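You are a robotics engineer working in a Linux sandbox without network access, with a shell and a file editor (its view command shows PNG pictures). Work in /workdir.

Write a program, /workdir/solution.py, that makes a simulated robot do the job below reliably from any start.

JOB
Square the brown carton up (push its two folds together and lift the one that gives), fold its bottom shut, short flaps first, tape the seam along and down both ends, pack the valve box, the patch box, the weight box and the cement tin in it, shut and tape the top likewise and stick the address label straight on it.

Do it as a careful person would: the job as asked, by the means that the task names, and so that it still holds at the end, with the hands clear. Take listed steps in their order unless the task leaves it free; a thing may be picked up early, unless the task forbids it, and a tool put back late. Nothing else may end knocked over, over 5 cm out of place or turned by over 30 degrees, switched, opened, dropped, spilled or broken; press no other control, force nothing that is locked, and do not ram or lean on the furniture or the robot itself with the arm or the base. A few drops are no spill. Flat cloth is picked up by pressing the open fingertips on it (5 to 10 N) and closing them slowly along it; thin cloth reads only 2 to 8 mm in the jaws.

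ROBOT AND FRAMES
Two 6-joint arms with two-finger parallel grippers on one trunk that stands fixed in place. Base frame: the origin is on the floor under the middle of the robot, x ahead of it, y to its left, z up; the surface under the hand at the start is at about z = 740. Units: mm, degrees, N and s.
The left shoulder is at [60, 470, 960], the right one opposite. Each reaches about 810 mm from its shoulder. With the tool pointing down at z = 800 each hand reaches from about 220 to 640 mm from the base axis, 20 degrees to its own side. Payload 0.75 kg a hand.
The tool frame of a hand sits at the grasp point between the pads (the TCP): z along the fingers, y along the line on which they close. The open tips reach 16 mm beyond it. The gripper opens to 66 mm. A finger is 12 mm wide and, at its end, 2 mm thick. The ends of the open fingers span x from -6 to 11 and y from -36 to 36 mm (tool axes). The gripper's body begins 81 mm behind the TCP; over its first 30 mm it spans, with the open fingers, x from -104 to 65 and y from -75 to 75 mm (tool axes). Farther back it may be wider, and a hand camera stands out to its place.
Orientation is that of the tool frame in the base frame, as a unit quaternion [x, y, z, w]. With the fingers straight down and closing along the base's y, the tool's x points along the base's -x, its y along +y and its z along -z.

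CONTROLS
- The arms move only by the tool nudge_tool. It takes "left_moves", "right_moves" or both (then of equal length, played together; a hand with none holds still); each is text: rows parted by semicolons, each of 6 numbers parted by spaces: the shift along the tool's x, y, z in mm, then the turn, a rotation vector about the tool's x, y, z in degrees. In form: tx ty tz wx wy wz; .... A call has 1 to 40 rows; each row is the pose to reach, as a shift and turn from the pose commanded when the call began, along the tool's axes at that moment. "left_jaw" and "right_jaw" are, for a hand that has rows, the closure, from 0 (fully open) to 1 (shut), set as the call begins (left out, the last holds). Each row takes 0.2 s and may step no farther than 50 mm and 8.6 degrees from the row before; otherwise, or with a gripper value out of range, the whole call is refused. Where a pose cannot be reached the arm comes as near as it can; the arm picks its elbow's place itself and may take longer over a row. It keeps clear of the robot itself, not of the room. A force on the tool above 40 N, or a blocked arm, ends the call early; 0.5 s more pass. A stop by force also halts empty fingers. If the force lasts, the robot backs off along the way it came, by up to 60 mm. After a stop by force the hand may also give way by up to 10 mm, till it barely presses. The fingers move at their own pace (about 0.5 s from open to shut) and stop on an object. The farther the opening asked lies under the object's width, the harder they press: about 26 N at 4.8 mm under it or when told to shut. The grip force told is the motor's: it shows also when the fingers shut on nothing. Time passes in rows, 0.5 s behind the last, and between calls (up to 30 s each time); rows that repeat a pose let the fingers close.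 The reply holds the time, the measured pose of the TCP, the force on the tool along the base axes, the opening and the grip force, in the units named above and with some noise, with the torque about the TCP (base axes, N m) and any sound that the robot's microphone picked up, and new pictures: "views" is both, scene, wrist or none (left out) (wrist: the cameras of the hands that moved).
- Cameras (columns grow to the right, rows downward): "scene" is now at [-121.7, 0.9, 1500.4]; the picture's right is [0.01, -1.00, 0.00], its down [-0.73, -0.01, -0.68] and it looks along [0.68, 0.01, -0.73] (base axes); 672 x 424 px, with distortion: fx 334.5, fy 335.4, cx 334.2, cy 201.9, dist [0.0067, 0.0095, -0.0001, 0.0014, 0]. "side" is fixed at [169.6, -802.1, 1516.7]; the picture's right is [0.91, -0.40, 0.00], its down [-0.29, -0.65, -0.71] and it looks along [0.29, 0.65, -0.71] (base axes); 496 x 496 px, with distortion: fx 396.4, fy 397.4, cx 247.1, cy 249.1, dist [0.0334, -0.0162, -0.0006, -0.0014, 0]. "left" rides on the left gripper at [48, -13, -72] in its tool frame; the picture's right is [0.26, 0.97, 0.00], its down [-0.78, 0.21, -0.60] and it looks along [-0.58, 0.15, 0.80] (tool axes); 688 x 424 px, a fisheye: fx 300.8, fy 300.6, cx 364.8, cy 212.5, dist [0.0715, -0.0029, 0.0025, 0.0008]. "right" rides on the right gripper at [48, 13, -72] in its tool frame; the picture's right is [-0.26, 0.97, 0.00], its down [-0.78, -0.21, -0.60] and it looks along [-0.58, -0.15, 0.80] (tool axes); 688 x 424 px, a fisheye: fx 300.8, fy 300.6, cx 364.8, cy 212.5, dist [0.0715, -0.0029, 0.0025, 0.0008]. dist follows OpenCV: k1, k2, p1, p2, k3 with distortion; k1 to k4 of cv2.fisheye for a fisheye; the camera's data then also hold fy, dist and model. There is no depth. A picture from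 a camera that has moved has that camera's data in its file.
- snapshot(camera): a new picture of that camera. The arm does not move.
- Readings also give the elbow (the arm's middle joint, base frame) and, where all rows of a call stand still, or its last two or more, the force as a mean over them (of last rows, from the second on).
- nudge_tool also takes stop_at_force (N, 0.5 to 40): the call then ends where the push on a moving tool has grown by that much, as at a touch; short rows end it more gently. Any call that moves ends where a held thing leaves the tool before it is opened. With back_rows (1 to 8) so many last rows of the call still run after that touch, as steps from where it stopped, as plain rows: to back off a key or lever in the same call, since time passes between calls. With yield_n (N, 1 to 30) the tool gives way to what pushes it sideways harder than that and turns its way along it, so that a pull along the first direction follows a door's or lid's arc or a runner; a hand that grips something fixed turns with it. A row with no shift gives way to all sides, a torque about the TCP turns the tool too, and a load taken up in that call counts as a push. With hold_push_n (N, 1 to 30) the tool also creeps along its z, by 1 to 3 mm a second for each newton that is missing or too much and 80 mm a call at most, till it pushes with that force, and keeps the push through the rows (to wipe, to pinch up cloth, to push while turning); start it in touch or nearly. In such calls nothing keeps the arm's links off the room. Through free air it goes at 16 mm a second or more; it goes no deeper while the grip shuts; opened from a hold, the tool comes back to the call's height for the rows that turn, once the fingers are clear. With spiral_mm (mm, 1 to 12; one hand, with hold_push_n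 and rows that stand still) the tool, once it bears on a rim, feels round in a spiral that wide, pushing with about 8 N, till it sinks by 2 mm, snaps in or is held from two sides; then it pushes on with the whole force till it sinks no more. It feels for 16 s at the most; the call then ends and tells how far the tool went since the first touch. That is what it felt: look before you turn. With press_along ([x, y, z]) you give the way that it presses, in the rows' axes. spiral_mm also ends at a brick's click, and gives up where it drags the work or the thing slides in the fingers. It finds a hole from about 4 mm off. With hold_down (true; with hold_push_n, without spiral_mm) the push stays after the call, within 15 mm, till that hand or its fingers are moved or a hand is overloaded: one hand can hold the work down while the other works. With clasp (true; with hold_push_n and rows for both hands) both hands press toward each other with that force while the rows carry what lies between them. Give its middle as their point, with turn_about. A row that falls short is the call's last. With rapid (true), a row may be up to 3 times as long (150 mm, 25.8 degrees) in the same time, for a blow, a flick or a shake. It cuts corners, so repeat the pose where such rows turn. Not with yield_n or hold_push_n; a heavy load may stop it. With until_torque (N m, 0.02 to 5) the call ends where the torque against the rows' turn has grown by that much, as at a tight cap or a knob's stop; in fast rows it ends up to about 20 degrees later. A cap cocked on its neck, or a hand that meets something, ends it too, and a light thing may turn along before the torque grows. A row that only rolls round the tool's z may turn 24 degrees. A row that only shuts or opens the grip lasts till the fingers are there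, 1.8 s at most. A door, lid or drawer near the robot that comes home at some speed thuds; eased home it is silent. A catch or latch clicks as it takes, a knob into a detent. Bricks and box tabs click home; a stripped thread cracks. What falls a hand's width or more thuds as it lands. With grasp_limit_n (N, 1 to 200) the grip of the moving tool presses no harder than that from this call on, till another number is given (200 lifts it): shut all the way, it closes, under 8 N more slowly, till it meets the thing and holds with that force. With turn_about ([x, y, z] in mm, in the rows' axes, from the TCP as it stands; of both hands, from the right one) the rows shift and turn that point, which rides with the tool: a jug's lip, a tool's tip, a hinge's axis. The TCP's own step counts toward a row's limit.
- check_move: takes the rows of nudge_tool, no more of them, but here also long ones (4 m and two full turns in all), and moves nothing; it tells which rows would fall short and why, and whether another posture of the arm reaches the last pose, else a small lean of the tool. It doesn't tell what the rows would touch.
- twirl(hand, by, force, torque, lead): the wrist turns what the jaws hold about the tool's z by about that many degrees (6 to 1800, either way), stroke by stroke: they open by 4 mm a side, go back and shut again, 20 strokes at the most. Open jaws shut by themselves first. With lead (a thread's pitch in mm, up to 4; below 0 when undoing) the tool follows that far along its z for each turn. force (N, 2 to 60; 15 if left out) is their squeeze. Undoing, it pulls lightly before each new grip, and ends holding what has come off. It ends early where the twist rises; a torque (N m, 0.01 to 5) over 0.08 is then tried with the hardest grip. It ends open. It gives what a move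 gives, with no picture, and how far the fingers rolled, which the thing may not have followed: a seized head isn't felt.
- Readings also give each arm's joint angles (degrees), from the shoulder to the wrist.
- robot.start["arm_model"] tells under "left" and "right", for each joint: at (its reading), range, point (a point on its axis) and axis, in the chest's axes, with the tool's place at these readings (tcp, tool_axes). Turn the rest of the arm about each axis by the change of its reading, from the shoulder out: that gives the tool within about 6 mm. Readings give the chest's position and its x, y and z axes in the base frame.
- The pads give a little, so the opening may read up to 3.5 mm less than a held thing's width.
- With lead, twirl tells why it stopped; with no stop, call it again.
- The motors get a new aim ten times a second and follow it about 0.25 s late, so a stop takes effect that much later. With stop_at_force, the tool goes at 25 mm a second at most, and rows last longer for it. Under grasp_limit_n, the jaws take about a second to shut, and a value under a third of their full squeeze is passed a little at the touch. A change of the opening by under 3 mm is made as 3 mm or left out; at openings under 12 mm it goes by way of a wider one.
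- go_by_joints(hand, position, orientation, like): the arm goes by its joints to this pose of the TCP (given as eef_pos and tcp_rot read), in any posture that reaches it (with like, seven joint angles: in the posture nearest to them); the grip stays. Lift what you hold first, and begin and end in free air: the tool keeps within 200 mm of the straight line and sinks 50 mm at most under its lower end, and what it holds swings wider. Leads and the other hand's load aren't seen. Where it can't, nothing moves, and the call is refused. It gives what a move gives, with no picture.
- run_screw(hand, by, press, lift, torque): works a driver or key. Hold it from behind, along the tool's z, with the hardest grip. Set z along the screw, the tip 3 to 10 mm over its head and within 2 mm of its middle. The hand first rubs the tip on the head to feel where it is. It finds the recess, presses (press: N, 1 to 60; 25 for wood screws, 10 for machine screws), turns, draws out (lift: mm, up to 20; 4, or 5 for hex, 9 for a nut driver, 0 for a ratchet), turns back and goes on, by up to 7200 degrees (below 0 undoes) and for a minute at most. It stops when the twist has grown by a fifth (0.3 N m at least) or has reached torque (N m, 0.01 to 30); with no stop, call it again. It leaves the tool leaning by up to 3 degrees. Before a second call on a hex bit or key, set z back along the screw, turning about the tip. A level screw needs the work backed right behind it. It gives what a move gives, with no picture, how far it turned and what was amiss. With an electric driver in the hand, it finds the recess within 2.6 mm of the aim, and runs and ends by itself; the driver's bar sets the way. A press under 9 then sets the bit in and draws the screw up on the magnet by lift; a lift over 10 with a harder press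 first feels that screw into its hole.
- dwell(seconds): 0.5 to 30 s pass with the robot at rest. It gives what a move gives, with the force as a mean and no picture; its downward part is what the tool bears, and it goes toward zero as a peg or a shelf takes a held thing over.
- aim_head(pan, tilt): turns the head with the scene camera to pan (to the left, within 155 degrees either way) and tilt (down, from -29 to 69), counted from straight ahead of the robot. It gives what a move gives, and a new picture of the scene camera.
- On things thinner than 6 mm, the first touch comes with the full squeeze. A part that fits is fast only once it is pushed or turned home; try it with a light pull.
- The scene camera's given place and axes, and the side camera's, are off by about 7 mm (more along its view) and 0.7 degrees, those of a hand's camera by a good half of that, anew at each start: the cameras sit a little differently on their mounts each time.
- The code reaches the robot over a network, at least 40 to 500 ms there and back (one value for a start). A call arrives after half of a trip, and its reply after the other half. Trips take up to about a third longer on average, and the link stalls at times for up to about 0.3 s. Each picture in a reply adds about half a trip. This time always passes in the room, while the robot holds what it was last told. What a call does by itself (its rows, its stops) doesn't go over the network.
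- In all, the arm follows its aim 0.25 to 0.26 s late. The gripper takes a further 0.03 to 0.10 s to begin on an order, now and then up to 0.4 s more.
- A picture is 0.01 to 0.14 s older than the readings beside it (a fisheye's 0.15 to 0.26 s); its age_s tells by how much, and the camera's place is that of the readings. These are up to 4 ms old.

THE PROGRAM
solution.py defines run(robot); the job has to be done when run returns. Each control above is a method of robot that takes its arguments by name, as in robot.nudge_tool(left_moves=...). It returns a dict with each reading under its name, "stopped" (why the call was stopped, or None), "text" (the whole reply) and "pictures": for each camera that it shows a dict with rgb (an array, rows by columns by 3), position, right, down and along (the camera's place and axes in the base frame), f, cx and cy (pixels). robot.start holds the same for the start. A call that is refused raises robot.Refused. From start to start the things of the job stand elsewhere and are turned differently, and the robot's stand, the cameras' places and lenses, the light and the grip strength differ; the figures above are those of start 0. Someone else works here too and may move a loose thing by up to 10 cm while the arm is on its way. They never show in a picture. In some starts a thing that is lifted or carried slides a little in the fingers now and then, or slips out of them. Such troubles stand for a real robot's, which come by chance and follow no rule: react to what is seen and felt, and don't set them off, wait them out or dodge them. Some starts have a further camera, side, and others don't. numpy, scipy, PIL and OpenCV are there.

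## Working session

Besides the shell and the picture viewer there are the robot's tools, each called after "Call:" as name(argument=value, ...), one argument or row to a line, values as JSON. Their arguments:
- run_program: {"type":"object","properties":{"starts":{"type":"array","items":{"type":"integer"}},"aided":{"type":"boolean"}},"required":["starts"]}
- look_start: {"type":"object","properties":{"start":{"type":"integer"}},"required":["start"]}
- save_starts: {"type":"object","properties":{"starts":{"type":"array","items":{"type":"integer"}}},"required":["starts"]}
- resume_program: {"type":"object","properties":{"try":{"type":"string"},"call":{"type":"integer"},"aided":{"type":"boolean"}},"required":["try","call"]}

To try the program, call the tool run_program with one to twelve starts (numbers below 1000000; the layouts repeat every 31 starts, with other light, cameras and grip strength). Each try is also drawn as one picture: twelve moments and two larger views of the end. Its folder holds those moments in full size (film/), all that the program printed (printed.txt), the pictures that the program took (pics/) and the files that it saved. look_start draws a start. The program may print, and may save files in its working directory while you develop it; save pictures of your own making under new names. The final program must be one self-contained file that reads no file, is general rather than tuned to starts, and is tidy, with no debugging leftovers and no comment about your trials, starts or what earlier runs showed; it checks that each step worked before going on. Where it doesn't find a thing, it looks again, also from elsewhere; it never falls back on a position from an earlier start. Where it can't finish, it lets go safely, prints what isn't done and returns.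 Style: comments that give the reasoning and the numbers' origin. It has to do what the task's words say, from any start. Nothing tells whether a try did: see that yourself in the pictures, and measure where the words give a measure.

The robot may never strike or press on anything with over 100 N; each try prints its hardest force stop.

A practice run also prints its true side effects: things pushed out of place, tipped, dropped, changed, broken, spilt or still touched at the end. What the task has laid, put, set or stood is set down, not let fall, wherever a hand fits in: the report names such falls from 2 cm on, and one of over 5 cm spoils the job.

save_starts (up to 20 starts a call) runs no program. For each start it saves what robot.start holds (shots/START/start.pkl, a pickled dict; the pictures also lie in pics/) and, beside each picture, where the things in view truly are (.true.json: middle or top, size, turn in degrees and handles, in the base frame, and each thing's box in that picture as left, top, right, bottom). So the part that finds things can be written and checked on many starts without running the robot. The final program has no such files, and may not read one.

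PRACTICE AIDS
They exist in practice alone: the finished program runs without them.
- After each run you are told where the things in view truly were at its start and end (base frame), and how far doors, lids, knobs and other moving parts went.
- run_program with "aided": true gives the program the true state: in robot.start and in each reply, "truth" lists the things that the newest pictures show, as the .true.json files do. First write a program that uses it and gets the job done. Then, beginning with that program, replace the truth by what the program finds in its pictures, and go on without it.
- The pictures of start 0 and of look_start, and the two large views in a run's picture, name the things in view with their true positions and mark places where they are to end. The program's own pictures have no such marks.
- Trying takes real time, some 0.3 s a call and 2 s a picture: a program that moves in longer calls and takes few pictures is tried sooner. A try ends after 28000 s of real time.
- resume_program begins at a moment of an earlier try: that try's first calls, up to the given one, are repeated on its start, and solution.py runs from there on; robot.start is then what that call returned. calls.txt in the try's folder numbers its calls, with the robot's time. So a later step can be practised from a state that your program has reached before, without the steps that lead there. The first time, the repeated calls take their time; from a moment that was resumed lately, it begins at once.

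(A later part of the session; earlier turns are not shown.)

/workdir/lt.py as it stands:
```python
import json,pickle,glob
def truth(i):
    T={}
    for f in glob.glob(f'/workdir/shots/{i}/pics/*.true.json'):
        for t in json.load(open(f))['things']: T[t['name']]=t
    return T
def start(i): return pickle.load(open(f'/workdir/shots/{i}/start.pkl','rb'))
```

```bash
cd /workdir; cat src/f_moves.py
```

```text
# ---------------------------------------------------------------- the hands' poses for each step
# flat is the frame on the bench under the flat carton's left fold; top is that of the opened carton (see tube).

def flat_balls(flat):
    return points_as_balls(dots(flat_model((*flat[:2, 3], yaw_of(flat)))[0][:4], [12, 18, 12, 18])[0] - 4 * Z, 6)


def carton_balls(top, depth, above):
    """The carton's walls, from depth under the frame to above over it."""
    rim = [(x, y) for x in np.linspace(-84, 84, 7) for y in np.linspace(-119, 119, 9) if abs(x) == 84 or abs(y) == 119]
    return placed(top, np.array([(x, y, z, 6) for x, y in rim for z in np.linspace(6 - depth, above - 6, 8)]))


def on_flat(point, height):
    """The right hand's shut fingertips on the flat carton; steep, so that the pads are on the card."""
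    return tips((*point[:2], TABLE + 13 + height), lean(12, Y), Y)


def dragged(flat, point, shift):
    """The flat carton's frames as a fingertip drags it: it swings in behind the finger like a trailer.

    Its friction acts as if spread 135 mm round a point 185 mm from the left fold (from drags at nine points)."""
    frames, count = [flat], math.ceil(norm(shift) / 15)
    for k in range(count):
        lever = point + shift * k / count - at(frames[-1], (0, -185, 0))
        turn = math.degrees(np.cross(lever, shift / count)[2] / (135 ** 2 + lever @ lever))
        frames.append(pose(point + shift * (k + 1) / count, rot(Z, turn)) @ pose(-point - shift * k / count) @ frames[-1])
    return frames


def at_left_fold(flat, out, height, slant=22):
    return flat @ tips((0, out, height), lean(slant, -Y), -Y)


def at_right_fold(flat, out, height):
    return flat @ tips((0, -FLAT_LONG - out, height), lean(25, Y), Y)


def raising(flat, angle):
    """The right fingers carry the raised fold round its wall's lower hinge.

    Only a push toward the other fold opens the carton without tipping it, so the fingers come upright and take the
    fold on their sides. They aim some way into it, as the arm gives 1 mm for each newton."""
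    along = lean(np.interp(angle, (15, 40, 60), (25, 0, -8)), Y)
    fold = vec(0, -241 - 170 * cos(angle) + np.interp(angle, (15, 40, 90), (19, 9, 3)), 5 + 170 * sin(angle))
    return flat @ tips(fold + np.interp(angle, (40, 80), (2, 14)) * along, along, Y)


def shearing(base, angle, out=0, back=False):
    """One hand's tips low on one wall, the other's high on the other: the pair bends the lying carton over.
    base is the frame under the middle of the wall that it lies on."""
    left, right = (150, 85) if back else (90, 155)
    return {L: base @ tips((0, 120 + out - left * cos(angle), 2 + left * sin(angle)), lean(72, -Y), -Y),
            R: base @ tips((0, -120 - out - right * cos(angle), 2 + right * sin(angle)), lean(65 if back else 10, Y), Y)}


def lying_spot(flat):
    """The carton is let slide to the right as it is bent over, so that the left hand needs no more room."""
    return flat @ pose(-170 * Y)


def squaring_paths(flat):
    bent = [shearing(flat @ pose(-120 * Y), 90), shearing(lying_spot(flat), 135), shearing(lying_spot(flat), 85, 30)]
    return {L: [at_left_fold(flat, 10, 70), at_left_fold(flat, 10, 6), at_left_fold(flat, 2, 9, 50)] + [b[L] for b in bent],
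            R: [at_right_fold(flat, 14, 70), at_right_fold(flat, 14, 7)] + [raising(flat, a) for a in (20, 40, 60, 90)] + [b[R] for b in bent]}


def on_long_flap(side, angle, radius, along, off=0.0):
    return vec(side * (HALF_SHORT - radius * sin(angle) + off * cos(angle)), along, radius * cos(angle) + off * sin(angle))


def pushing_short(top, hand, angle, off=3.5):
    """Both open fingertips on the outside of the short flap at that hand's end, 60 mm from its hinge."""
    side = -MIRROR[hand]
    point = (0, side * (HALF_LONG - 60 * sin(angle) + off * cos(angle)), 60 * cos(angle) + off * sin(angle) - SHORT_DROP)
    return top @ tips(point, lean(35, -side * Y), side * Y)


def wedging(top, height):
    """The right hand's open fingers between the short flaps' edges. The lean lifts its mount over the far long flap."""
    return top @ tips((5, 0, height), lean(10, X), X)


def pinching(top, angle, depth=22):
    """The left hand takes the far long flap by its left edge, so that a roll of the wrist folds it."""
    return top @ tips(on_long_flap(1, angle, 66, 120 - depth), -Y, vec(-sin(angle), 0, cos(angle)))


def straddling(top, angle, along, off=-1.0):
    """The right hand's open fingers lie across the seam: one tip folds the near long flap, the other ends on the far one."""
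    return top @ tips(on_long_flap(-1, angle, HALF_SHORT - OPEN / 2, along, off) + OPEN / 2 * X, lean(10, Y), -Y)


def holding_seam(top, height):
    """The left hand's open fingers, one on each long flap; it leans far over to leave the gun room."""
    return top @ tips((0, 20, height), lean(50, -Y), -Z)


def holding_aside(top, height):
    """The left hand's shut fingers on the far long flap, near its hinge and clear of the gun's way."""
    return top @ tips((66, 68, height), lean(60, vec(-1, -1.2, 0)), Z)


def on_handle(slant, twist=0, along=-192, height=-5):
    """The right hand on the gun's handle, in the gun's frame. A pinch can't keep the gun from tipping; so the hand
    slants toward the nose, and the handle's tail comes to rest against the palm."""
    return pose((along, 33, height), rot(Z, twist) @ axes(lean(slant, X), -Y))


def rolling(top, along, height, pitch, across=0.0):
    """The gun's frame with its roller over the seam. At pitch 0 its nose points to the carton's -y, at 90 down.
    At the carton's ends the handle swings a little toward the robot, or the arm would not reach."""
    return top @ pose((across, along, height), rot(Z, 8 * cos(pitch)) @ axes(-X, x=-Y * cos(pitch) - Z * sin(pitch)))


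def gun_path(gun):
    """Look, approach, grip and lift. The jaws may come a little askew, to keep the wrist's roll off its end."""
    def path(twist):
        tool = gun @ on_handle(12, twist)
        return [shifted(tool, gun[:3, :3] @ (60, 10, 150)), backed(tool, 60), tool, shifted(tool, 170 * Z)]
    return max(map(path, (0, 4, -4, 8, -8, 12, -12)), key=lambda poses: min(8, ease(R, poses, 1)))


def laying_down(gun, hold):
    """The gun hangs nose down, so its nose comes on the bench first, and the hand then sinks round that point."""
    tool, nose = gun_path(gun)[2], vec(8, 0, -27)
    flat = tool @ inv(on_handle(12))
    return [pose(at(flat @ pose(nose, rot(Y, s * (hold[0] - 12))), (hold[2], 33, hold[3]) - nose), tool[:3, :3])
            for s in np.linspace(1, 0, 7)]


def on_fallen_gun(gun, along, slant, facing):
    """facing: whether the tool's y is the gun's (1) or against it (-1)."""
    return pose(at(gun, (along, 33, 0)) - 5 * Z, axes(lean(slant, gun[:3, 0]), facing * gun[:3, 1]))


def pulling(gun, home, slant, facing):
    """Slides a fallen gun some way toward its place."""
    tool, way = on_fallen_gun(gun, -184, slant, facing), at(home, -140 * X) - at(gun, -184 * X)
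    return [backed(tool, 110), tool, shifted(tool, min(100, norm(way)) * unit(way))]


def fetching(gun, home, along, slant, facing, extra_turn):
    """A fallen gun is taken by its handle's tail, so that it swings down to hang. It can then be turned about the
    plumb line and be laid down with the right side up: the hand slants, which leaves the nose ahead, and sinks round it.
    extra_turn: 0, or 360 to turn the other way round."""
    tool, reach = on_fallen_gun(gun, along, slant, facing), 10 - along
    nose = at(home, (10, 33, 0))
    arc = [pose(nose + reach * (Z * sin(a) - home[:3, 0] * cos(a)) - (5 + 17 * sin(a)) * Z, axes(lean(tilt, home[:3, 0]), facing * home[:3, 1]))
           for a, tilt in zip((76, 65, 50, 35, 20, 10, 0), (35, 35, 30, 25, 20, 15, 10))]
    up, over = shifted(tool, (reach + 40) * Z), shifted(arc[0], 60 * Z)
    turn = wrap(yaw_of(home) + 90 - math.degrees(math.atan2(gun[1, 1], gun[0, 1])), 360)
    turn -= math.copysign(extra_turn, turn)
    swing = [pose(blend(up, over, s)[:3, 3], rot(Z, s * turn) @ up[:3, :3]) for s in np.linspace(0, 1, 9)]
    return [backed(tool, 110), tool] + swing + [over] + arc


def shoving(axis, out):
    """Both hands against the end walls; low down, they come more from above so as to stay over the robot's stand."""
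    low = np.interp(axis[2, 3] - TABLE, (80, 160), (1, 0))
    return {L: axis @ tips((HALF_LONG + 3 + out) * Y, lean(78 - 21 * low, -Y), X),
            R: axis @ tips(-(HALF_LONG + 3 + out) * Y, lean(78 - 12 * low, Y), Z)}


def turning(axis, roll, out):
    """The right's two tips turn the carton round the left's one, as in a lathe; the left joins in for the last
    45 degrees. Fingertips that slant by more than some 12 degrees are slippery, so both come nearly square.
    The right hand tips over its two as it rolls, so that it comes a little from above both before and after."""
    return {L: axis @ tips((HALF_LONG + 3 + out) * Y, lean(80, -Y), rot(Y, min(roll, 45) - 45) @ X),
            R: axis @ pose(r=rot(Y, roll)) @ tips(-(HALF_LONG + 3 + out) * Y, lean(90 - 8 * cos(roll), Y), Z)}


def at_level(top, height):
    return level(*top[:2, 3], yaw_of(top), TABLE + height)


def turning_steps(top, first=180):
    """The axis lies 75 mm from the carton's bottom, which keeps the turning hand off the bench before and after."""
    steps = [(115 if first == 180 else 88, first)] + [(190, roll) for roll in range(first, -1, -15)] + [(88, 0), (73, 0)]
    return [(at_level(top, height), roll) for height, roll in steps]


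def standing_path(lying, standing):
    """The right hand takes the upper long flap's edge and tips the carton up over its far lower edge, then turns it.
    At first it points a little down, to stay over the robot's own stand."""
    yaw, path = math.degrees(math.atan2(-lying[0, 1], lying[1, 1])), []
    for share in np.linspace(0, 1, 21):
        angle, way = 90 * min(1, share / 0.75), max(0, share - 0.4) / 0.6
        turn = rot(Z, yaw + way * (yaw_of(standing) - yaw)) @ rot(Y, angle - 90)
        place = (1 - way) * at(lying, -51 * Z) + way * standing[:3, 3] + 51 * turn[:, 2]
        top = pose((*place[:2], TABLE + (HALF_SHORT + 2) * cos(angle) + ON_FLAPS * sin(angle)), turn)
        path.append(top @ tips((HALF_SHORT, 0, FLAP - 24), lean(max(0, 10 - angle), -X), Y))
    # The way out leans toward the shoulder, as the arm is nearly stretched.
    return [backed(path[0], 55)] + path + [top @ tips((HALF_SHORT, 0, FLAP + 22), lean(14, X), Y)]


def grasps(good):
    """(slant, tool pose in the good's frame): across its width, the pads' middle over its middle, the mount up."""
    height = max(good.size[2] - 24, 11)
    for yaw in range(0, 360, 30 if good.round else 180):
        way = vec(cos(yaw), sin(yaw), 0)
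        for slant in (12, 24, 0, 36):
            yield slant, tips(height * Z + 11 * sin(slant) * way, lean(slant, way), way)


def taking(tool):
    """Look, approach, grip and lift. From straight behind the grasp the good would be at the picture's edge."""
    return [tool @ pose((22, 0, -105)), backed(tool, 45), tool, shifted(tool, 80 * Z)]


# Each good's place on the carton's floor (across, along) and the hand's slant there. They stand side by side, as
# the short flaps dip into the carton when they are folded. The slants keep the hand's body between the flaps.
SLOTS = {VALVE: (33, -54, 30), PATCH: (33, 38, 6), WEIGHT: (-33, 38, 6), TIN: (-33, -54, 30)}


def packing_path(top, good, grasp):
    """From over the flaps at the left end, till the good's lowest edge is on the floor, which is two cards thick."""
    across, along, slant = SLOTS[good.name]
    turn = top[:3, :3] @ rot(Y, -math.copysign(17, across)) @ axes(lean(slant, -Y), x=Y)
    corners = at(inv(grasp), good.corners) @ turn.T
    tool = pose((*(at(top, (across, along, 0)) - corners.mean(0))[:2], TABLE + 7 - corners[:, 2].min()), turn)
    over = pose(at(top, (0, 25, tool[2, 3] + 210 - top[2, 3])), top[:3, :3] @ axes(lean(max(slant, 20), -Y), x=Y))
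    return [over, shifted(tool, 80 * Z), tool]


def good_balls(good):
    a, b, h = good.size
    if good.round:
        return points_as_balls(ring(0, 0, 15, (10, h - 10), 8), 10)
    return points_as_balls(grid(np.linspace(8 - a / 2, a / 2 - 8, 5), np.linspace(8 - b / 2, b / 2 - 8, 3), (8, h - 8)), 9)


def on_label(slant, twist, across=0.0):
    """The left hand on the label's free end, 15 mm in, with that end bent up by slant. In the label's frame."""
    way = vec(cos(twist), sin(twist), 0)
    return pose((15 - LABEL_HALF[0], across, 0), rot(Y, slant)) @ tips((0, 0, 0), way, np.cross(Z, way))


def peeling(label, slant, twist):
    """Look, approach, pinch and peel."""
    tool = label @ on_label(slant, twist)
    return [shifted(backed(tool, 50), 60 * Z), backed(tool, 30), tool] + [shifted(tool, label[:3, :3] @ d) for d in ((5, 0, 45), (10, 0, 130))]


def label_place(top):
    """As on the picture board: in the middle of one flap, lengthwise."""
    return top @ level(42, 0, -90, 2)


def sticking(top, twist, across=0.0):
    """The label hangs 12 degrees steeper than the fingers. Its far edge is set down first, and the hand sinks round it.
    With less than 30 degrees of slant the lower finger's root would meet the carton before its tip."""
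    tool, free = on_label(30, twist, across), 2 * LABEL_HALF[0] - 15
    path = [label_place(top) @ shifted(tool, free * vec(1.04 - cos(angle), 0, sin(angle))) for angle in (42, 34, 24, 14, 4)]
    return [shifted(path[0], 25 * Z)] + path


def dabbing(top, along, height):
    """The right hand's fingertips on the label."""
    return label_place(top) @ tips((along, 0, height), lean(25, -X), -X)
```

```bash
cd /workdir; cat src/c_robot.py
```

```text
# ---------------------------------------------------------------- self-calibration
# The wrists' readings are off by degrees and the cameras sit a little askew. Both stay so for the whole job,
# so they are found once: the rays to a feature that two pictures share have to meet.

# Hand poses for it (x, y off the middle, z, lean ahead, lean inward, roll), varied so that every joint turns.
# The bench lies to the right, so the middle is at y = -60.
SURVEY = ((330, 330, 960, 0.0, 0.0, -60), (450, 340, 930, 0.6, 0.1, 0), (460, 200, 1000, 0.5, 0.9, 60),
          (300, 170, 930, 0.1, 0.7, -50), (380, 150, 1010, 0.0, 0.3, 40), (500, 280, 980, 0.9, 0.4, -40),
          (300, 360, 900, 0.3, 0.7, 70), (400, 260, 900, -0.1, 0.0, 10))
# Unknowns, with the spreads that the robot's description gives: joints and camera mount of each arm, head camera.
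ARM_SPREAD = [0.7] * 3 + [4.0] * 3 + [4.0] * 3 + [0.3] * 3
SPREAD = np.array(ARM_SPREAD + ARM_SPREAD + [6.0] * 3 + [0.6] * 3)
FIRST = {L: 0, R: 12, "scene": 24}


def survey_pose(hand, k):
    x, y, z, ahead, inward, roll = SURVEY[k]
    m = MIRROR[hand]
    return pose((x, -m * y - 60, z), axes(vec(ahead, m * inward, -1), Y) @ rot(Z, m * roll))


def true_camera(errors, name, given, q):
    e = errors[FIRST[name]:]
    if name == "scene":
        return given @ pose(e[:3], rotv(e[3:6]))
    return fk(name, q + e[:6]) @ inv(fk(name, q)) @ given @ pose(e[6:9], rotv(e[9:12]))


def shared_features(views):
    """For features seen in two pictures: the pictures' numbers and the rays in the cameras' axes."""
    sift = cv2.SIFT_create(1500, contrastThreshold=0.02)
    found = []
    for view in views:
        points, words = sift.detectAndCompute(cv2.cvtColor(view.rgb, cv2.COLOR_RGB2GRAY), None)
        found.append((view.ray([p.pt for p in points]) @ view.pose[:3, :3], words))
    shared = []
    for i, j in itertools.combinations(range(len(views)), 2):
        pairs = [a for a, b in cv2.BFMatcher().knnMatch(found[i][1], found[j][1], k=2) if a.distance < 0.75 * b.distance]
        a, b = found[i][0][[p.queryIdx for p in pairs]], found[j][0][[p.trainIdx for p in pairs]]
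        # A feature that stays put in the picture is on the hand itself.
        keep = (a[:, 2] > 0.3) & (b[:, 2] > 0.3) & (np.linalg.norm(a - b, axis=1) > 0.01)
        a, b = a[keep], b[keep]
        if len(a) >= 15:
            agree = cv2.findEssentialMat(a[:, :2] / a[:, 2:], b[:, :2] / b[:, 2:], np.eye(3), cv2.RANSAC, 0.999, 0.004)[1]
            keep = [] if agree is None else np.flatnonzero(agree.ravel())
            if len(keep) >= 12:
                shared += [(i, j, a[k], b[k]) for k in keep[::1 + len(keep) // 80]]
    if len(shared) < 500:
        raise Trouble("too few features to calibrate by")
    return [np.array(column) for column in zip(*shared)]


def calibrate(shots):
    """shots: (camera, view as given, joint readings). Returns the errors and the median miss in pixels."""
    first, second, rays_a, rays_b = shared_features([view for _, view, _ in shots])

    def misses(errors):
        c = np.array([true_camera(errors, name, view.pose, q) for name, view, q in shots])
        a = np.einsum("nij,nj->ni", c[first, :3, :3], rays_a)
        b = np.einsum("nij,nj->ni", c[second, :3, :3], rays_b)
        base = c[second, :3, 3] - c[first, :3, 3]
        na, nb = np.cross(base, a), np.cross(base, b)
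        return 300 * np.sum(na * b, 1) / np.sqrt(np.sum(na * na + nb * nb, 1))

    errors = np.zeros(len(SPREAD))
    # False matches count for less and less.
    for scale, bound in ((8.0, np.arcsinh), (4.0, np.tanh), (1.0, np.tanh)):
        errors = least_squares(lambda e: np.r_[scale * bound(misses(e) / scale), 0.7 * e / SPREAD], errors, max_nfev=20).x
    return errors, float(np.median(np.abs(misses(errors))))


# ---------------------------------------------------------------- the robot

OPEN = 66.0
TIP = 16.0      # the fingertips reach this far beyond the TCP
# The hand cameras' nominal places; only used to aim them.
CAMERA = {hand: pose((48, 13 * m, -72), axes((-0.58, -0.15 * m, 0.80), vec(-0.78, -0.21 * m, -0.60))) for hand, m in MIRROR.items()}


def tips(point, along, mount):
    """The tool pose with its fingertips at point, its fingers along a direction and its wide mount toward another."""
    r = axes(along, x=-np.asarray(mount, float))
    return pose(np.asarray(point, float) - TIP * r[:, 2], r)


def eye_at(hand, eye, target, down):
    """The tool pose whose camera is at eye and has target 17 degrees above its axis, well clear of the fingers."""
    return pose(eye, axes(np.subtract(target, eye), np.asarray(down, float)) @ rot(X, -17)) @ inv(CAMERA[hand])


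def softness(hand, q):
    """Per joint: how far it sags, and by how much friction holds it back (degrees, fitted to readings of free moves)."""
    elbow, wrist, tool = links(hand, q)
    shoulder, out = SHOULDER[hand], rot(Z, MIRROR[hand] * q[0])[:, 0]
    masses = (elbow + wrist) / 2 + wrist + 110 * tool[:3, 2]
    on_shoulder = ((shoulder + elbow) / 2 + masses - 3 * shoulder) @ out / 1000
    on_elbow = (masses - 2 * elbow) @ out / 1000
    return vec(0, 1.55 * on_shoulder, 0.7 * on_elbow, 0, 0, 0), vec(0.2, 0.62 + 0.5 * abs(on_shoulder), 0.46, 0.3, 0.3, 0.3)


class Arm:
    """aim is the true pose that is wanted; told is what the controller got, with sag, friction and errors allowed for."""

    def __init__(self, hand):
        self.hand = hand
        self.side, self.bias = np.zeros(6), np.zeros(6)
        self.jaw, self.load, self.load_width = OPEN, None, 0.0
        self.q = self.pose = self.read = self.aim = self.told = self.force = self.width = None

    def take(self, reply):
        h = self.hand
        self.read = pose(reply[h + "_eef_pos"], Rotation.from_quat(reply[h + "_tcp_rot"]).as_matrix())
        self.q = np.delete(np.array(reply[h + "_joint angles"], float), 2) + ZERO[h]
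        self.pose = fk(h, self.q)
        self.force, self.width = np.array(reply[h + "_ft_force"], float), reply[h + "_grip_width"]

    def carry(self, balls):
        """Notes that the jaws hold something. balls: its shape in the tool's frame."""
        self.load, self.load_width = balls, self.width

    def lag(self, way):
        """By how many mm the hand trails its aim in that direction; the arm gives 0.4 to 2 mm for each newton."""
        return (self.aim - self.pose)[:3, 3] @ unit(way)

    def halt(self):
        self.aim, self.told, self.bias = self.pose.copy(), self.read.copy(), np.zeros(6)

    def aimed_joints(self):
        q = ik(self.hand, self.aim, self.q)
        return self.q if q is None else q

    def order(self, q, before):
        """The joint readings to ask for, so that the arm gets from before to q."""
        self.side = np.clip(self.side + (q - before) / 0.15, -1, 1)
        self.bias = self.bias * np.exp(-np.abs(q - before).max() / 40)
        sag, friction = softness(self.hand, q)
        return q - ZERO[self.hand] - sag + self.side * friction + self.bias


class Bot:
    def __init__(self, robot):
        self.robot = robot
        self.arm = {hand: Arm(hand) for hand in (L, R)}
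        self.errors = np.zeros(len(SPREAD))
        self.casts = {}
        self.reply, self.heard = None, []
        self.take(robot.start)
        for arm in self.arm.values():
            arm.halt()

    def take(self, reply):
        self.reply = reply
        self.heard += re.findall(r"\w+", " ".join(re.findall(r"heard:(.*)", reply.get("text", ""))))
        for arm in self.arm.values():
            if arm.hand + "_eef_pos" in reply:
                arm.take(reply)
            # After any stop the controller holds both arms where they are.
            if reply.get("stopped"):
                arm.halt()

    def call(self, control, **arguments):
        try:
            self.take(getattr(self.robot, control)(**arguments))
        except self.robot.Refused as refusal:
            raise Trouble(f"{control} was refused: {refusal}") from None
        stopped = str(self.reply.get("stopped") or "")
        for hand, arm in self.arm.items():
            if arm.load is not None and (arm.width < arm.load_width - 12 or f"{hand} hand): the held thing left" in stopped):
                arm.load = None
                raise Trouble(f"the {hand} hand has lost what it held")
        if stopped:
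            raise Trouble(f"a move was {stopped}")
        short = re.findall(r"(left|right) hand out of reach", self.reply.get("text", "")) if control == "nudge_tool" else []
        # The controller's aim is then wherever the arm got to; a joint move makes it known again.
        for hand in short:
            self.jump(hand, self.arm[hand].q)
        if short:
            raise Trouble(f"the {short[0]} arm fell short")

    def jump(self, hand, q):
        """Goes by the joints: the only way to bend the wrist the other way."""
        arm = self.arm[hand]
        order = arm.order(q, arm.q)
        told = fk(hand, order)
        self.call("go_by_joints", hand=hand, position=told[:3, 3].tolist(), like=np.insert(order, 2, 0).tolist(),
                  orientation=Rotation.from_matrix(told[:3, :3]).as_quat().tolist())
        arm.aim, arm.told = fk(hand, q), told

    def send(self, paths, jaws=None, rest=0, **options):
        """Plays the hands' poses together, one a row, and then rests for some rows. jaws: openings in mm."""
        count = max(map(len, paths.values())) + rest
        paths = {hand: (list(path) + [path[-1]] * count)[:count] for hand, path in paths.items()}
        orders = {}
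        for hand, path in paths.items():
            arm = self.arm[hand]
            first = arm.aimed_joints()
            joints = follow(hand, path, first)
            if joints is None:
                raise Trouble(f"the {hand} arm can't reach {path[-1][:3, 3].round()}")
            orders[hand] = [arm.told] + [fk(hand, arm.order(q, before)) for before, q in zip([first] + joints, joints)]
        for hand, opening in (jaws or {}).items():
            self.arm[hand].jaw = opening
            options[hand + "_jaw"] = float(np.clip(1 - opening / OPEN, 0, 1))
        rows = []
        for k in range(count):
            parts = max(len(between(order[k], order[k + 1], 49, 8.4)) for order in orders.values())
            rows += [(k, {hand: blend(order[k], order[k + 1], (i + 1) / parts) for hand, order in orders.items()}) for i in range(parts)]
        for begin in range(0, len(rows), 40):
            batch = rows[begin:begin + 40]
            for hand in paths:
                arm = self.arm[hand]
                steps = [inv(arm.told) @ row[hand] for _, row in batch]
                options[hand + "_moves"] = ";".join(" ".join(f"{v:.3f}" for v in (*t[:3, 3], *logr(t[:3, :3]))) for t in steps)
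                arm.told, arm.aim = batch[-1][1][hand], paths[hand][batch[-1][0]]
            self.call("nudge_tool", **options)

    def move(self, goals, mm=30, deg=6, **options):
        """Straight lines to a pose, or through a list of them; the hands pass their corners together."""
        goals = {hand: [self.arm[hand].aim] + (goal if isinstance(goal, list) else [goal]) for hand, goal in goals.items()}
        paths = {hand: [] for hand in goals}
        for k in range(1, max(map(len, goals.values()))):
            legs = {hand: (goal[min(k, len(goal)) - 1], goal[min(k, len(goal) - 1)]) for hand, goal in goals.items()}
            count = max(len(between(a, b, mm, deg)) for a, b in legs.values())
            for hand, (a, b) in legs.items():
                paths[hand] += [blend(a, b, (i + 1) / count) for i in range(count)]
        self.send(paths, **options)

    def shift(self, shifts, **options):
        self.move({hand: shifted(self.arm[hand].aim, d) for hand, d in shifts.items()}, **options)

    def settle(self, *hands):
        """Makes up for what friction has left. Only for hands in free air: in touch it would press."""
        for hand in hands:
            arm = self.arm[hand]
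            miss = arm.aimed_joints() - arm.q
            off = np.abs(miss) > 0.12
            arm.bias = arm.bias + miss * (off & (miss * arm.side > 0))
            arm.side = np.where(off, np.sign(miss), arm.side)
        self.send({hand: [self.arm[hand].aim] for hand in hands}, rest=1)

    def press(self, steps, gives, most=12):
        """Moves hands on step by step till each trails by its give, or reads 30 N: at 40 the controller would stop."""
        def bears(hand):
            arm = self.arm[hand]
            return arm.lag(steps[hand]) > (gives[hand] if norm(arm.force) < 30 else 2)

        for _ in range(most):
            steps = {hand: step for hand, step in steps.items() if not bears(hand)}
            if not steps:
                return
            self.shift(steps, mm=3)
        raise Trouble("a hand meets nothing where it should")

    def grip(self, jaws, rows=4, **options):
        self.send({hand: [self.arm[hand].aim] * rows for hand in jaws}, jaws, **options)

    def raw_view(self, camera):
        self.call("snapshot", camera=camera)
        return View(self.reply["pictures"][camera])

    def see(self, camera="scene"):
        view = self.raw_view(camera)
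        view.pose = true_camera(self.errors, camera, view.pose, self.arm[camera].q - ZERO[camera] if camera in self.arm else None)
        view.tone = view.tone - self.casts[camera]
        return view

    def survey(self):
        for hand, arm in self.arm.items():
            # At the start the controller's aim is not where the hand has sagged to; a joint move sets it anew.
            self.jump(hand, arm.q)
        self.call("aim_head", pan=-8, tilt=52)
        shots = []
        for k in range(len(SURVEY)):
            self.send({hand: joint_line(hand, arm.aimed_joints(), ik(hand, survey_pose(hand, k), arm.q))
                       for hand, arm in self.arm.items()}, rest=2)
            shots += [(hand, self.raw_view(hand), arm.q) for hand, arm in self.arm.items()]
            if k == 1:
                shots.append(("scene", self.raw_view("scene"), None))
        self.errors, miss = calibrate(shots)
        if miss > 1.0:
            raise Trouble("the cameras' pictures don't agree")
        for hand, arm in self.arm.items():
            zero, aimed = self.errors[FIRST[hand]:][:6], arm.aimed_joints()
            ZERO[hand], arm.q, arm.aim = zero, arm.q + zero, fk(hand, aimed + zero)
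            arm.pose = fk(hand, arm.q)
        for name, view, q in shots:
            view.pose = true_camera(self.errors, name, view.pose, q)
        self.casts = {camera: colour_cast([view for name, view, _ in shots if name == camera]) for camera in FIRST}


def joint_line(hand, a, b):
    """The tool's poses while the joints go evenly from a to b, a row apart."""
    fine = [fk(hand, a + (b - a) * k / 12) for k in range(13)]
    count = max(1, math.ceil(12 * max(max(d / 42, r / 7.5) for d, r in map(gap, fine, fine[1:]))), math.ceil(np.abs(b - a).max() / 12))
    return [fk(hand, a + (b - a) * (k + 1) / count) for k in range(count)]
```

```bash
cd /workdir; cat devtail.py; cat build.py; cat last.sh; cat t0.py
```

```text
# ======== development harness (not part of the final program)
import base64, pickle, time, traceback, zlib
np.set_printoptions(precision=1, suppress=True, linewidth=220)
LOG = open("log.txt", "w")
def log(*a):
    print("#%d" % Spy.n, *a, file=LOG); LOG.flush()
class Spy:
    n = 0; T = {}
    def __init__(s, robot):
        s.r = robot; s.start = robot.start; s.Refused = robot.Refused; s.note(robot.start)
    def note(s, o):
        if o.get("pictures") and "truth" in o:
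            Spy.T = {t["name"] + ("2" if t["name"] == "spare tape roll" and t["centre"][1] < -100 else ""): t for t in o["truth"]}
            pickle.dump(Spy.T, open("truth%03d.pkl" % Spy.n, "wb"))
    def __getattr__(s, name):
        def f(**k):
            try: o = getattr(s.r, name)(**k)
            except s.r.Refused as e:
                log("REFUSED", name, str(e)[:200]); raise
            Spy.n += 1; s.note(o)
            extra = [l for l in o["text"].split("\n") if not l.startswith(("t:", "left_", "right_", "chest", "head", "left joints", "right joints", "taken", "stop", "picture", "scene", "left:", "right:"))]
            if extra or o.get("stopped"): log(name, str(o.get("stopped") or "")[:160], " | ".join(extra)[:200])
            return o
        return f
def freeze(o):
    if isinstance(o, (Spy, View)): return None
    if isinstance(o, dict): return {k: freeze(v) for k, v in o.items() if k != "reply"}
    if type(o) in (list, tuple): return type(o)(freeze(v) for v in o)
    if type(o).__name__ in globals() and hasattr(o, "__dict__"): return {"__class__": type(o).__name__, **freeze(vars(o))}
    return o
def thaw(o):
    if isinstance(o, dict):
        d = {k: thaw(v) for k, v in o.items() if k != "__class__"}
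        if "__class__" not in o: return d
        c = globals()[o["__class__"]]; x = c.__new__(c); vars(x).update(d); return x
    if type(o) in (list, tuple): return type(o)(thaw(v) for v in o)
    return o
def truth_carton(T):
    th = None
    for n, s in (("left", 1), ("right", 1), ("back", -1)):
        t = T.get("brown carton %s wall" % n)
        if t: th = t["now"] if s > 0 else 180 - t["now"]
    if th is None: th = 90
    c, s = cos(th), sin(th)
    v = vec(-c, s, 0); n = vec(s, c, 0)
    mid = {"front": -85 * v - 1.75 * Y, "back": 85 * v + 1.75 * Y, "left": 120 * X + 1.75 * n, "right": -120 * X - 1.75 * n}
    a, b = [], []
    for k, m in mid.items():
        t = T.get("brown carton" if k == "front" else "brown carton %s wall" % k)
        if t: a.append(m); b.append(t["centre"])
        for e, sg in (("top", 1), ("bottom", -1)):
            t = T.get("brown carton %s %s flap" % (k, e))
            if t: a.append(m + sg * Z * (51 if k in ("front", "back") else 47)); b.append(t["pivot"])
    if len(a) < 3: return None, th
    a, b = np.array(a), np.array(b, float)
    r = Rotation.align_vectors(b - b.mean(0), a - a.mean(0))[0].as_matrix()
    return pose(b.mean(0) - r @ a.mean(0), r), th
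def carton_words():
    T = Spy.T; K, th = truth_carton(T)
    if K is None: return "no carton in truth"
    fl = " ".join("%s%s=%d" % (k[0] if k != "back" else "k", e[0], T["brown carton %s %s flap" % (k, e)]["now"]) for e in ("bottom", "top") for k in ("left", "right", "front", "back") if "brown carton %s %s flap" % (k, e) in T)
    return "K %s yaw %.1f l_z %.2f h_z %.2f th %.0f %s" % (K[:3, 3], wrap(yaw_of(K) - 90, 180), K[2, 0], K[2, 2], th, fl)
def rep(tag="", hands=(L, R)):
    for h in hands:
        a = JOB.bot.arm[h]
        log(tag, h[0], "at", a.pose[:3, 3], "err", a.pose[:3, 3] - a.aim[:3, 3], logr(a.pose[:3, :3] @ a.aim[:3, :3].T), "F", a.force, "w", a.width)
def kt(tag=""):
    JOB.bot.see(); log(tag, carton_words())
_see = Bot.see
def see(self, camera="scene"):
    v = _see(self, camera)
    cv2.imwrite("s%03d_%s.png" % (Spy.n, camera), v.rgb[:, :, ::-1])
    pickle.dump(({k: x for k, x in vars(v).items() if k not in ("rgb", "tone")}, self.casts[camera], {h: a.pose for h, a in self.arm.items()}), open("s%03d_%s.pkl" % (Spy.n, camera), "wb"))
    return v
Bot.see = see
_print = print
def print(*a, **k):
    if "file" not in k: log("PRINT", *a)
    _print(*a, **k)
def run(robot):
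    global JOB
    spy = Spy(robot); first = 0
    if RESUME:
        first, Spy.n, zero, state = pickle.loads(zlib.decompress(base64.b64decode(RESUME)))
        ZERO.update(zero); JOB = thaw(state); JOB.bot.robot = spy; JOB.bot.heard = []; JOB.bot.take(robot.start)
    else:
        JOB = Job(spy)
    steps = JOB.steps()
    names = [w for w, _ in steps]
    for k in range(first, len(steps)):
        if k >= STOP: break
        t0 = time.process_time()
        try:
            JOB.attempt(steps[k][1], TRIES)
        except Exception as e:
            log("FAILED", k, names[k], repr(e), [(f.name, f.lineno) for f in traceback.extract_tb(e.__traceback__)][1:])
            _print("FAILED", k, names[k], repr(e)[:200])
            if isinstance(e, Trouble) and LETGO: JOB.let_go()
            return
        log("=== done", k, names[k], "cpu %.0f" % (time.process_time() - t0), "t", JOB.bot.reply.get("t"))
        pickle.dump((k + 1, Spy.n, dict(ZERO), freeze(JOB)), open("stage%02d.pkl" % (k + 1), "wb"))
    _print("reached step", min(STOP, len(steps)))
    if "experiment" in globals():
        try: experiment(JOB)
        except Exception as e:
            log("FAILED experiment", repr(e), [(f.name, f.lineno) for f in traceback.extract_tb(e.__traceback__)][1:])
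        pickle.dump((min(STOP, len(steps)), Spy.n, dict(ZERO), freeze(JOB)), open("stage99.pkl", "wb"))
# build.py final | build.py dev [stop=K] [from=RUN[_start]:STAGE] [exp=file] [letgo=1]
import sys,glob,pickle,base64,zlib,re
src=''.join(open(f).read() for f in sorted(glob.glob('/workdir/src/*.py')))
opt=dict(a.split('=') for a in sys.argv[2:])
if sys.argv[1]=='final':
    # lines that end in "# dev" are logging for development only
    src=''.join(l for l in src.splitlines(True) if not l.rstrip().endswith('# dev'))
else:
    res=None
    if 'from' in opt:
        r,k=opt['from'].split(':'); d=glob.glob('/workdir/runs/%s*'%r); assert len(d)==1,d
        b=open('%s/stage%02d.pkl'%(d[0],int(k)),'rb').read(); res=base64.b64encode(zlib.compress(b))
        print('resume try',d[0].split('/')[-1],'call',pickle.loads(b)[1])
    src+=open('/workdir/devtail.py').read()+'RESUME = %r\nSTOP = %s\nLETGO = %s\nTRIES = %s\n'%(res,opt.get('stop',99),opt.get('letgo',0),opt.get('tries',4))
    if 'exp' in opt: src+=open(opt['exp']).read()
open('/workdir/solution.py','w').write(src); compile(src,'solution.py','exec'); print(len(src.splitlines()),'lines')
#!/bin/bash
# last.sh [width] [grep -v pattern]
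cd /workdir; D=$(ls -d runs/* | tail -1); ln -sfn $D cur; echo $D $(date +%H:%M); grep -vE "${2:-^$}" $D/log.txt 2>/dev/null | sed "s/ [lrfk][bt]=-\?[01]\b//g" | cut -c1-${1:-200}; grep -A8 Traceback $D/printed.txt | cut -c1-200
import json,glob,pickle,os,sys,time
exec(compile(''.join(open(f).read() for f in sorted(glob.glob('/workdir/src/*.py'))),'src','exec'))
from lt import truth
np.set_printoptions(precision=1,suppress=True,linewidth=200)
def load(f,cast=True):
    f=f[:-4] if f.endswith('.png') else f
    d=json.load(open(f+'.json')); d['rgb']=cv2.imread(f+'.png')[:,:,::-1].copy(); v=View(d)
    if cast: v.tone-=colour_cast([v])
    return v
def draw(v,lines,panels=(),im=None,col=(0,255,255),s=1):
    im=cv2.resize(v.rgb[:,:,::-1],None,fx=s,fy=s,interpolation=cv2.INTER_CUBIC) if im is None else im
    p,_=dots(np.array(lines),dot_counts(np.array(lines),7)); p=p[unhidden(v.eye,p,panels)]
    for u in (v.pixel(p)+0.5)*s:
        if 0<=u[0]<im.shape[1] and 0<=u[1]<im.shape[0]: im[int(u[1]),int(u[0])]=col
    return im
def save(ims,name='a',cols=None):
    cols=cols or len(ims); ims=list(ims)
    h=max(i.shape[0] for i in ims); w=max(i.shape[1] for i in ims)
    ims=[cv2.copyMakeBorder(i,0,h-i.shape[0],0,w-i.shape[1],0) for i in ims]
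    while len(ims)%cols: ims.append(np.zeros((h,w,3),np.uint8))
    cv2.imwrite(f'/workdir/v/{name}.png',np.vstack([np.hstack(ims[k:k+cols]) for k in range(0,len(ims),cols)]))
def crop(v,im,c,w=130,h=80,s=1):
    u=(v.pixel(np.array(c,float))*s).astype(int); w*=s; h*=s
    return cv2.copyMakeBorder(im,h,h,w,w,0)[max(0,u[1]):u[1]+2*h,max(0,u[0]):u[0]+2*w]
def survey(d):
    vs,casts,T=pickle.load(open(f'/workdir/runs/{d}/survey.pkl','rb')); out=[]
    names=[L,R]*2+['scene']+[L,R]*6+['scene']*9
    for w,name in zip(vs,names):
        v=View.__new__(View); vars(v).update(w); r,g,b=np.moveaxis(np.log(v.rgb.astype(np.float32)+4),2,0)
        v.tone=np.dstack([r-g,g-b,(r+g+b)/3])-casts[name]; v.name=name; out.append(v)
    A={}
    for f in sorted(glob.glob(f'/workdir/runs/{d}/truth*.pkl')): A.update(pickle.load(open(f,'rb')))
    return out,A
def shot(d,n):
    f=glob.glob(f'/workdir/runs/{d}*/s{n:03d}_*.pkl')[0]; w,cast,arms=pickle.load(open(f,'rb'))
    v=View.__new__(View); vars(v).update(w); v.rgb=cv2.imread(f[:-3]+'png')[:,:,::-1].copy()
    r,g,b=np.moveaxis(np.log(v.rgb.astype(np.float32)+4),2,0); v.tone=np.dstack([r-g,g-b,(r+g+b)/3])-cast; v.arms=arms
    t=os.path.dirname(f)+f'/truth{n:03d}.pkl'; v.T=pickle.load(open(t,'rb')) if os.path.exists(t) else {}
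    return v
```

```bash
cd /workdir; sed -n 95,234p src/a_geometry.py
```

```text
    return shifted(t, -mm * t[:3, 2])


def axes(z, y=None, x=None):
    """The turn whose z is given and whose y (or x) lies as near to the given one as it can."""
    z = unit(z)
    y = np.cross(z, x) if y is None else y
    y = unit(y - z * np.dot(y, z))
    return np.column_stack([np.cross(y, z), y, z])


def lean(deg, way):
    """Straight down, leant by deg toward the level direction way."""
    return -Z * cos(deg) + unit(way) * sin(deg)


def blend(a, b, s):
    return pose(a[:3, 3] * (1 - s) + b[:3, 3] * s, a[:3, :3] @ rotv(s * logr(a[:3, :3].T @ b[:3, :3])))


def gap(a, b):
    turn = math.degrees(math.acos(min(1.0, max(-1.0, (np.sum(a[:3, :3] * b[:3, :3]) - 1) / 2))))
    return norm(a[:3, 3] - b[:3, 3]), turn


def between(a, b, mm=30, deg=6):
    """Poses after a up to b, in steps no longer than mm and deg."""
    d, r = gap(a, b)
    n = max(1, math.ceil(max(d / mm, r / deg) - 1e-6))
    return [blend(a, b, (k + 1) / n) for k in range(n)]


def chain(poses, mm=30, deg=6):
    return [poses[0]] + [t for a, b in zip(poses, poses[1:]) for t in between(a, b, mm, deg)]


def grid(*ranges):
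    return np.array(list(itertools.product(*ranges)), float)


def block(xs, ys, zs):
    return grid(xs, ys, zs)


def ring(x, y, radius, heights, n=16):
    return np.array([(x + radius * cos(360 * k / n), y + radius * sin(360 * k / n), z) for z in heights for k in range(n)])


# ---------------------------------------------------------------- the arm
# Link lengths and joint ranges are those of robot.start["arm_model"]; the third of its seven joints is fixed.

SHOULDER = {L: vec(60, 470, 960), R: vec(60, -470, 960)}
MIRROR = {L: -1.0, R: 1.0}
STAND_EDGE, STAND_TOP = 186.0, 835.0    # of the platform that both arms are bolted to
UPPER_ARM, FOREARM, WRIST = vec(59.55, 0, 300), 300.0, 199.7
Q_LO, Q_HI = vec(-175, -104, 2, -175, -105, -175), vec(175, 70, 178, 175, 126, 175)
# What each joint's reading lacks of its true angle; the calibration fills this in.
ZERO = {L: np.zeros(6), R: np.zeros(6)}


def links(hand, q):
    """Elbow, wrist and tool pose."""
    m = MIRROR[hand]
    r2 = rot(Z, m * q[0]) @ rot(Y, q[1])
    r3 = r2 @ rot(Y, q[2])
    elbow = SHOULDER[hand] + r2 @ UPPER_ARM
    wrist = elbow + r3[:, 2] * FOREARM
    r6 = r3 @ rot(Z, m * q[3]) @ rot(Y, q[4]) @ rot(Z, m * q[5])
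    return elbow, wrist, pose(wrist + r6[:, 2] * WRIST, r6)


def fk(hand, q):
    return links(hand, q)[2]


def slack_of_joints(hand, q):
    """Degrees left to the nearest end of a joint's range. A nearly straight elbow counts as an end too."""
    return min(np.min(q - Q_LO - ZERO[hand]), np.min(Q_HI + ZERO[hand] - q), q[2] - 18)


def postures(hand, t):
    """The sets of joint angles (elbow up, wrist bent either way) that put the tool at t."""
    m = MIRROR[hand]
    w = t[:3, 3] - WRIST * t[:3, 2] - SHOULDER[hand]
    upper = norm(UPPER_ARM)
    c = (w @ w - upper ** 2 - FOREARM ** 2) / (2 * upper * FOREARM)
    if abs(c) > 1:
        return []
    bend, knee = math.acos(c), math.atan2(UPPER_ARM[0], UPPER_ARM[2])
    q1 = math.degrees(math.atan2(w[1], w[0]))
    q2 = math.degrees(math.atan2(math.hypot(w[0], w[1]), w[2]) - knee
                      - math.atan2(FOREARM * math.sin(bend), upper + FOREARM * math.cos(bend)))
    q3 = math.degrees(bend + knee)
    r = (rot(Z, q1) @ rot(Y, q2 + q3)).T @ t[:3, :3]
    found = []
    for s in (1, -1):
        q5 = s * math.degrees(math.acos(min(1.0, max(-1.0, r[2, 2]))))
        q4 = math.degrees(math.atan2(s * r[1, 2], s * r[0, 2]))
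        q6 = math.degrees(math.atan2(s * r[2, 1], -s * r[2, 0]))
        found.append(vec(m * q1, q2, q3, m * q4, q5, m * q6))
    return [q for q in found if slack_of_joints(hand, q) > -4]


def wrist_motor(hand, q):
    """The middle of the motor that stands out to one side of the wrist."""
    return at(fk(hand, np.r_[q[:5], 0]), (-50, 0, 45 - WRIST))


def slack_of_posture(hand, q):
    """Also counts a nearly straight wrist, where small turns of the tool swing the forearm's roll about, and the
    mm between the wrist's motor and the robot's own stand."""
    x, _, z = wrist_motor(hand, q)
    return min(slack_of_joints(hand, q), abs(q[4]) - 6, max(x - STAND_EDGE, z - STAND_TOP) - 32)


def ik(hand, t, near):
    return min(postures(hand, t), key=lambda q: np.abs(q - near)[3:].sum(), default=None)


def follow(hand, poses, q):
    """Joint angles along the poses from q on, or None where the arm would have to jump."""
    path = []
    for t in poses:
        before, q = q, ik(hand, t, q)
        if q is None or np.abs(q - before).max() > 45:
            return None
        path.append(q)
    return path


def ways(hand, poses, bend=None):
    """(joint slack, first joint angles) for each posture that carries through all the poses. bend: the wrist's sign."""
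    poses = chain(poses, 50, 8)
    paths = filter(None, (follow(hand, poses, q) for q in postures(hand, poses[0]) if bend is None or bend * q[4] > 0))
    return [(min(slack_of_posture(hand, q) for q in path), path[0]) for path in paths]


def ease(hand, poses, bend=None):
    """The joint slack of the best way through the poses; below 0, there is none."""
    return max((slack for slack, _ in ways(hand, poses, bend)), default=-99.0)
```

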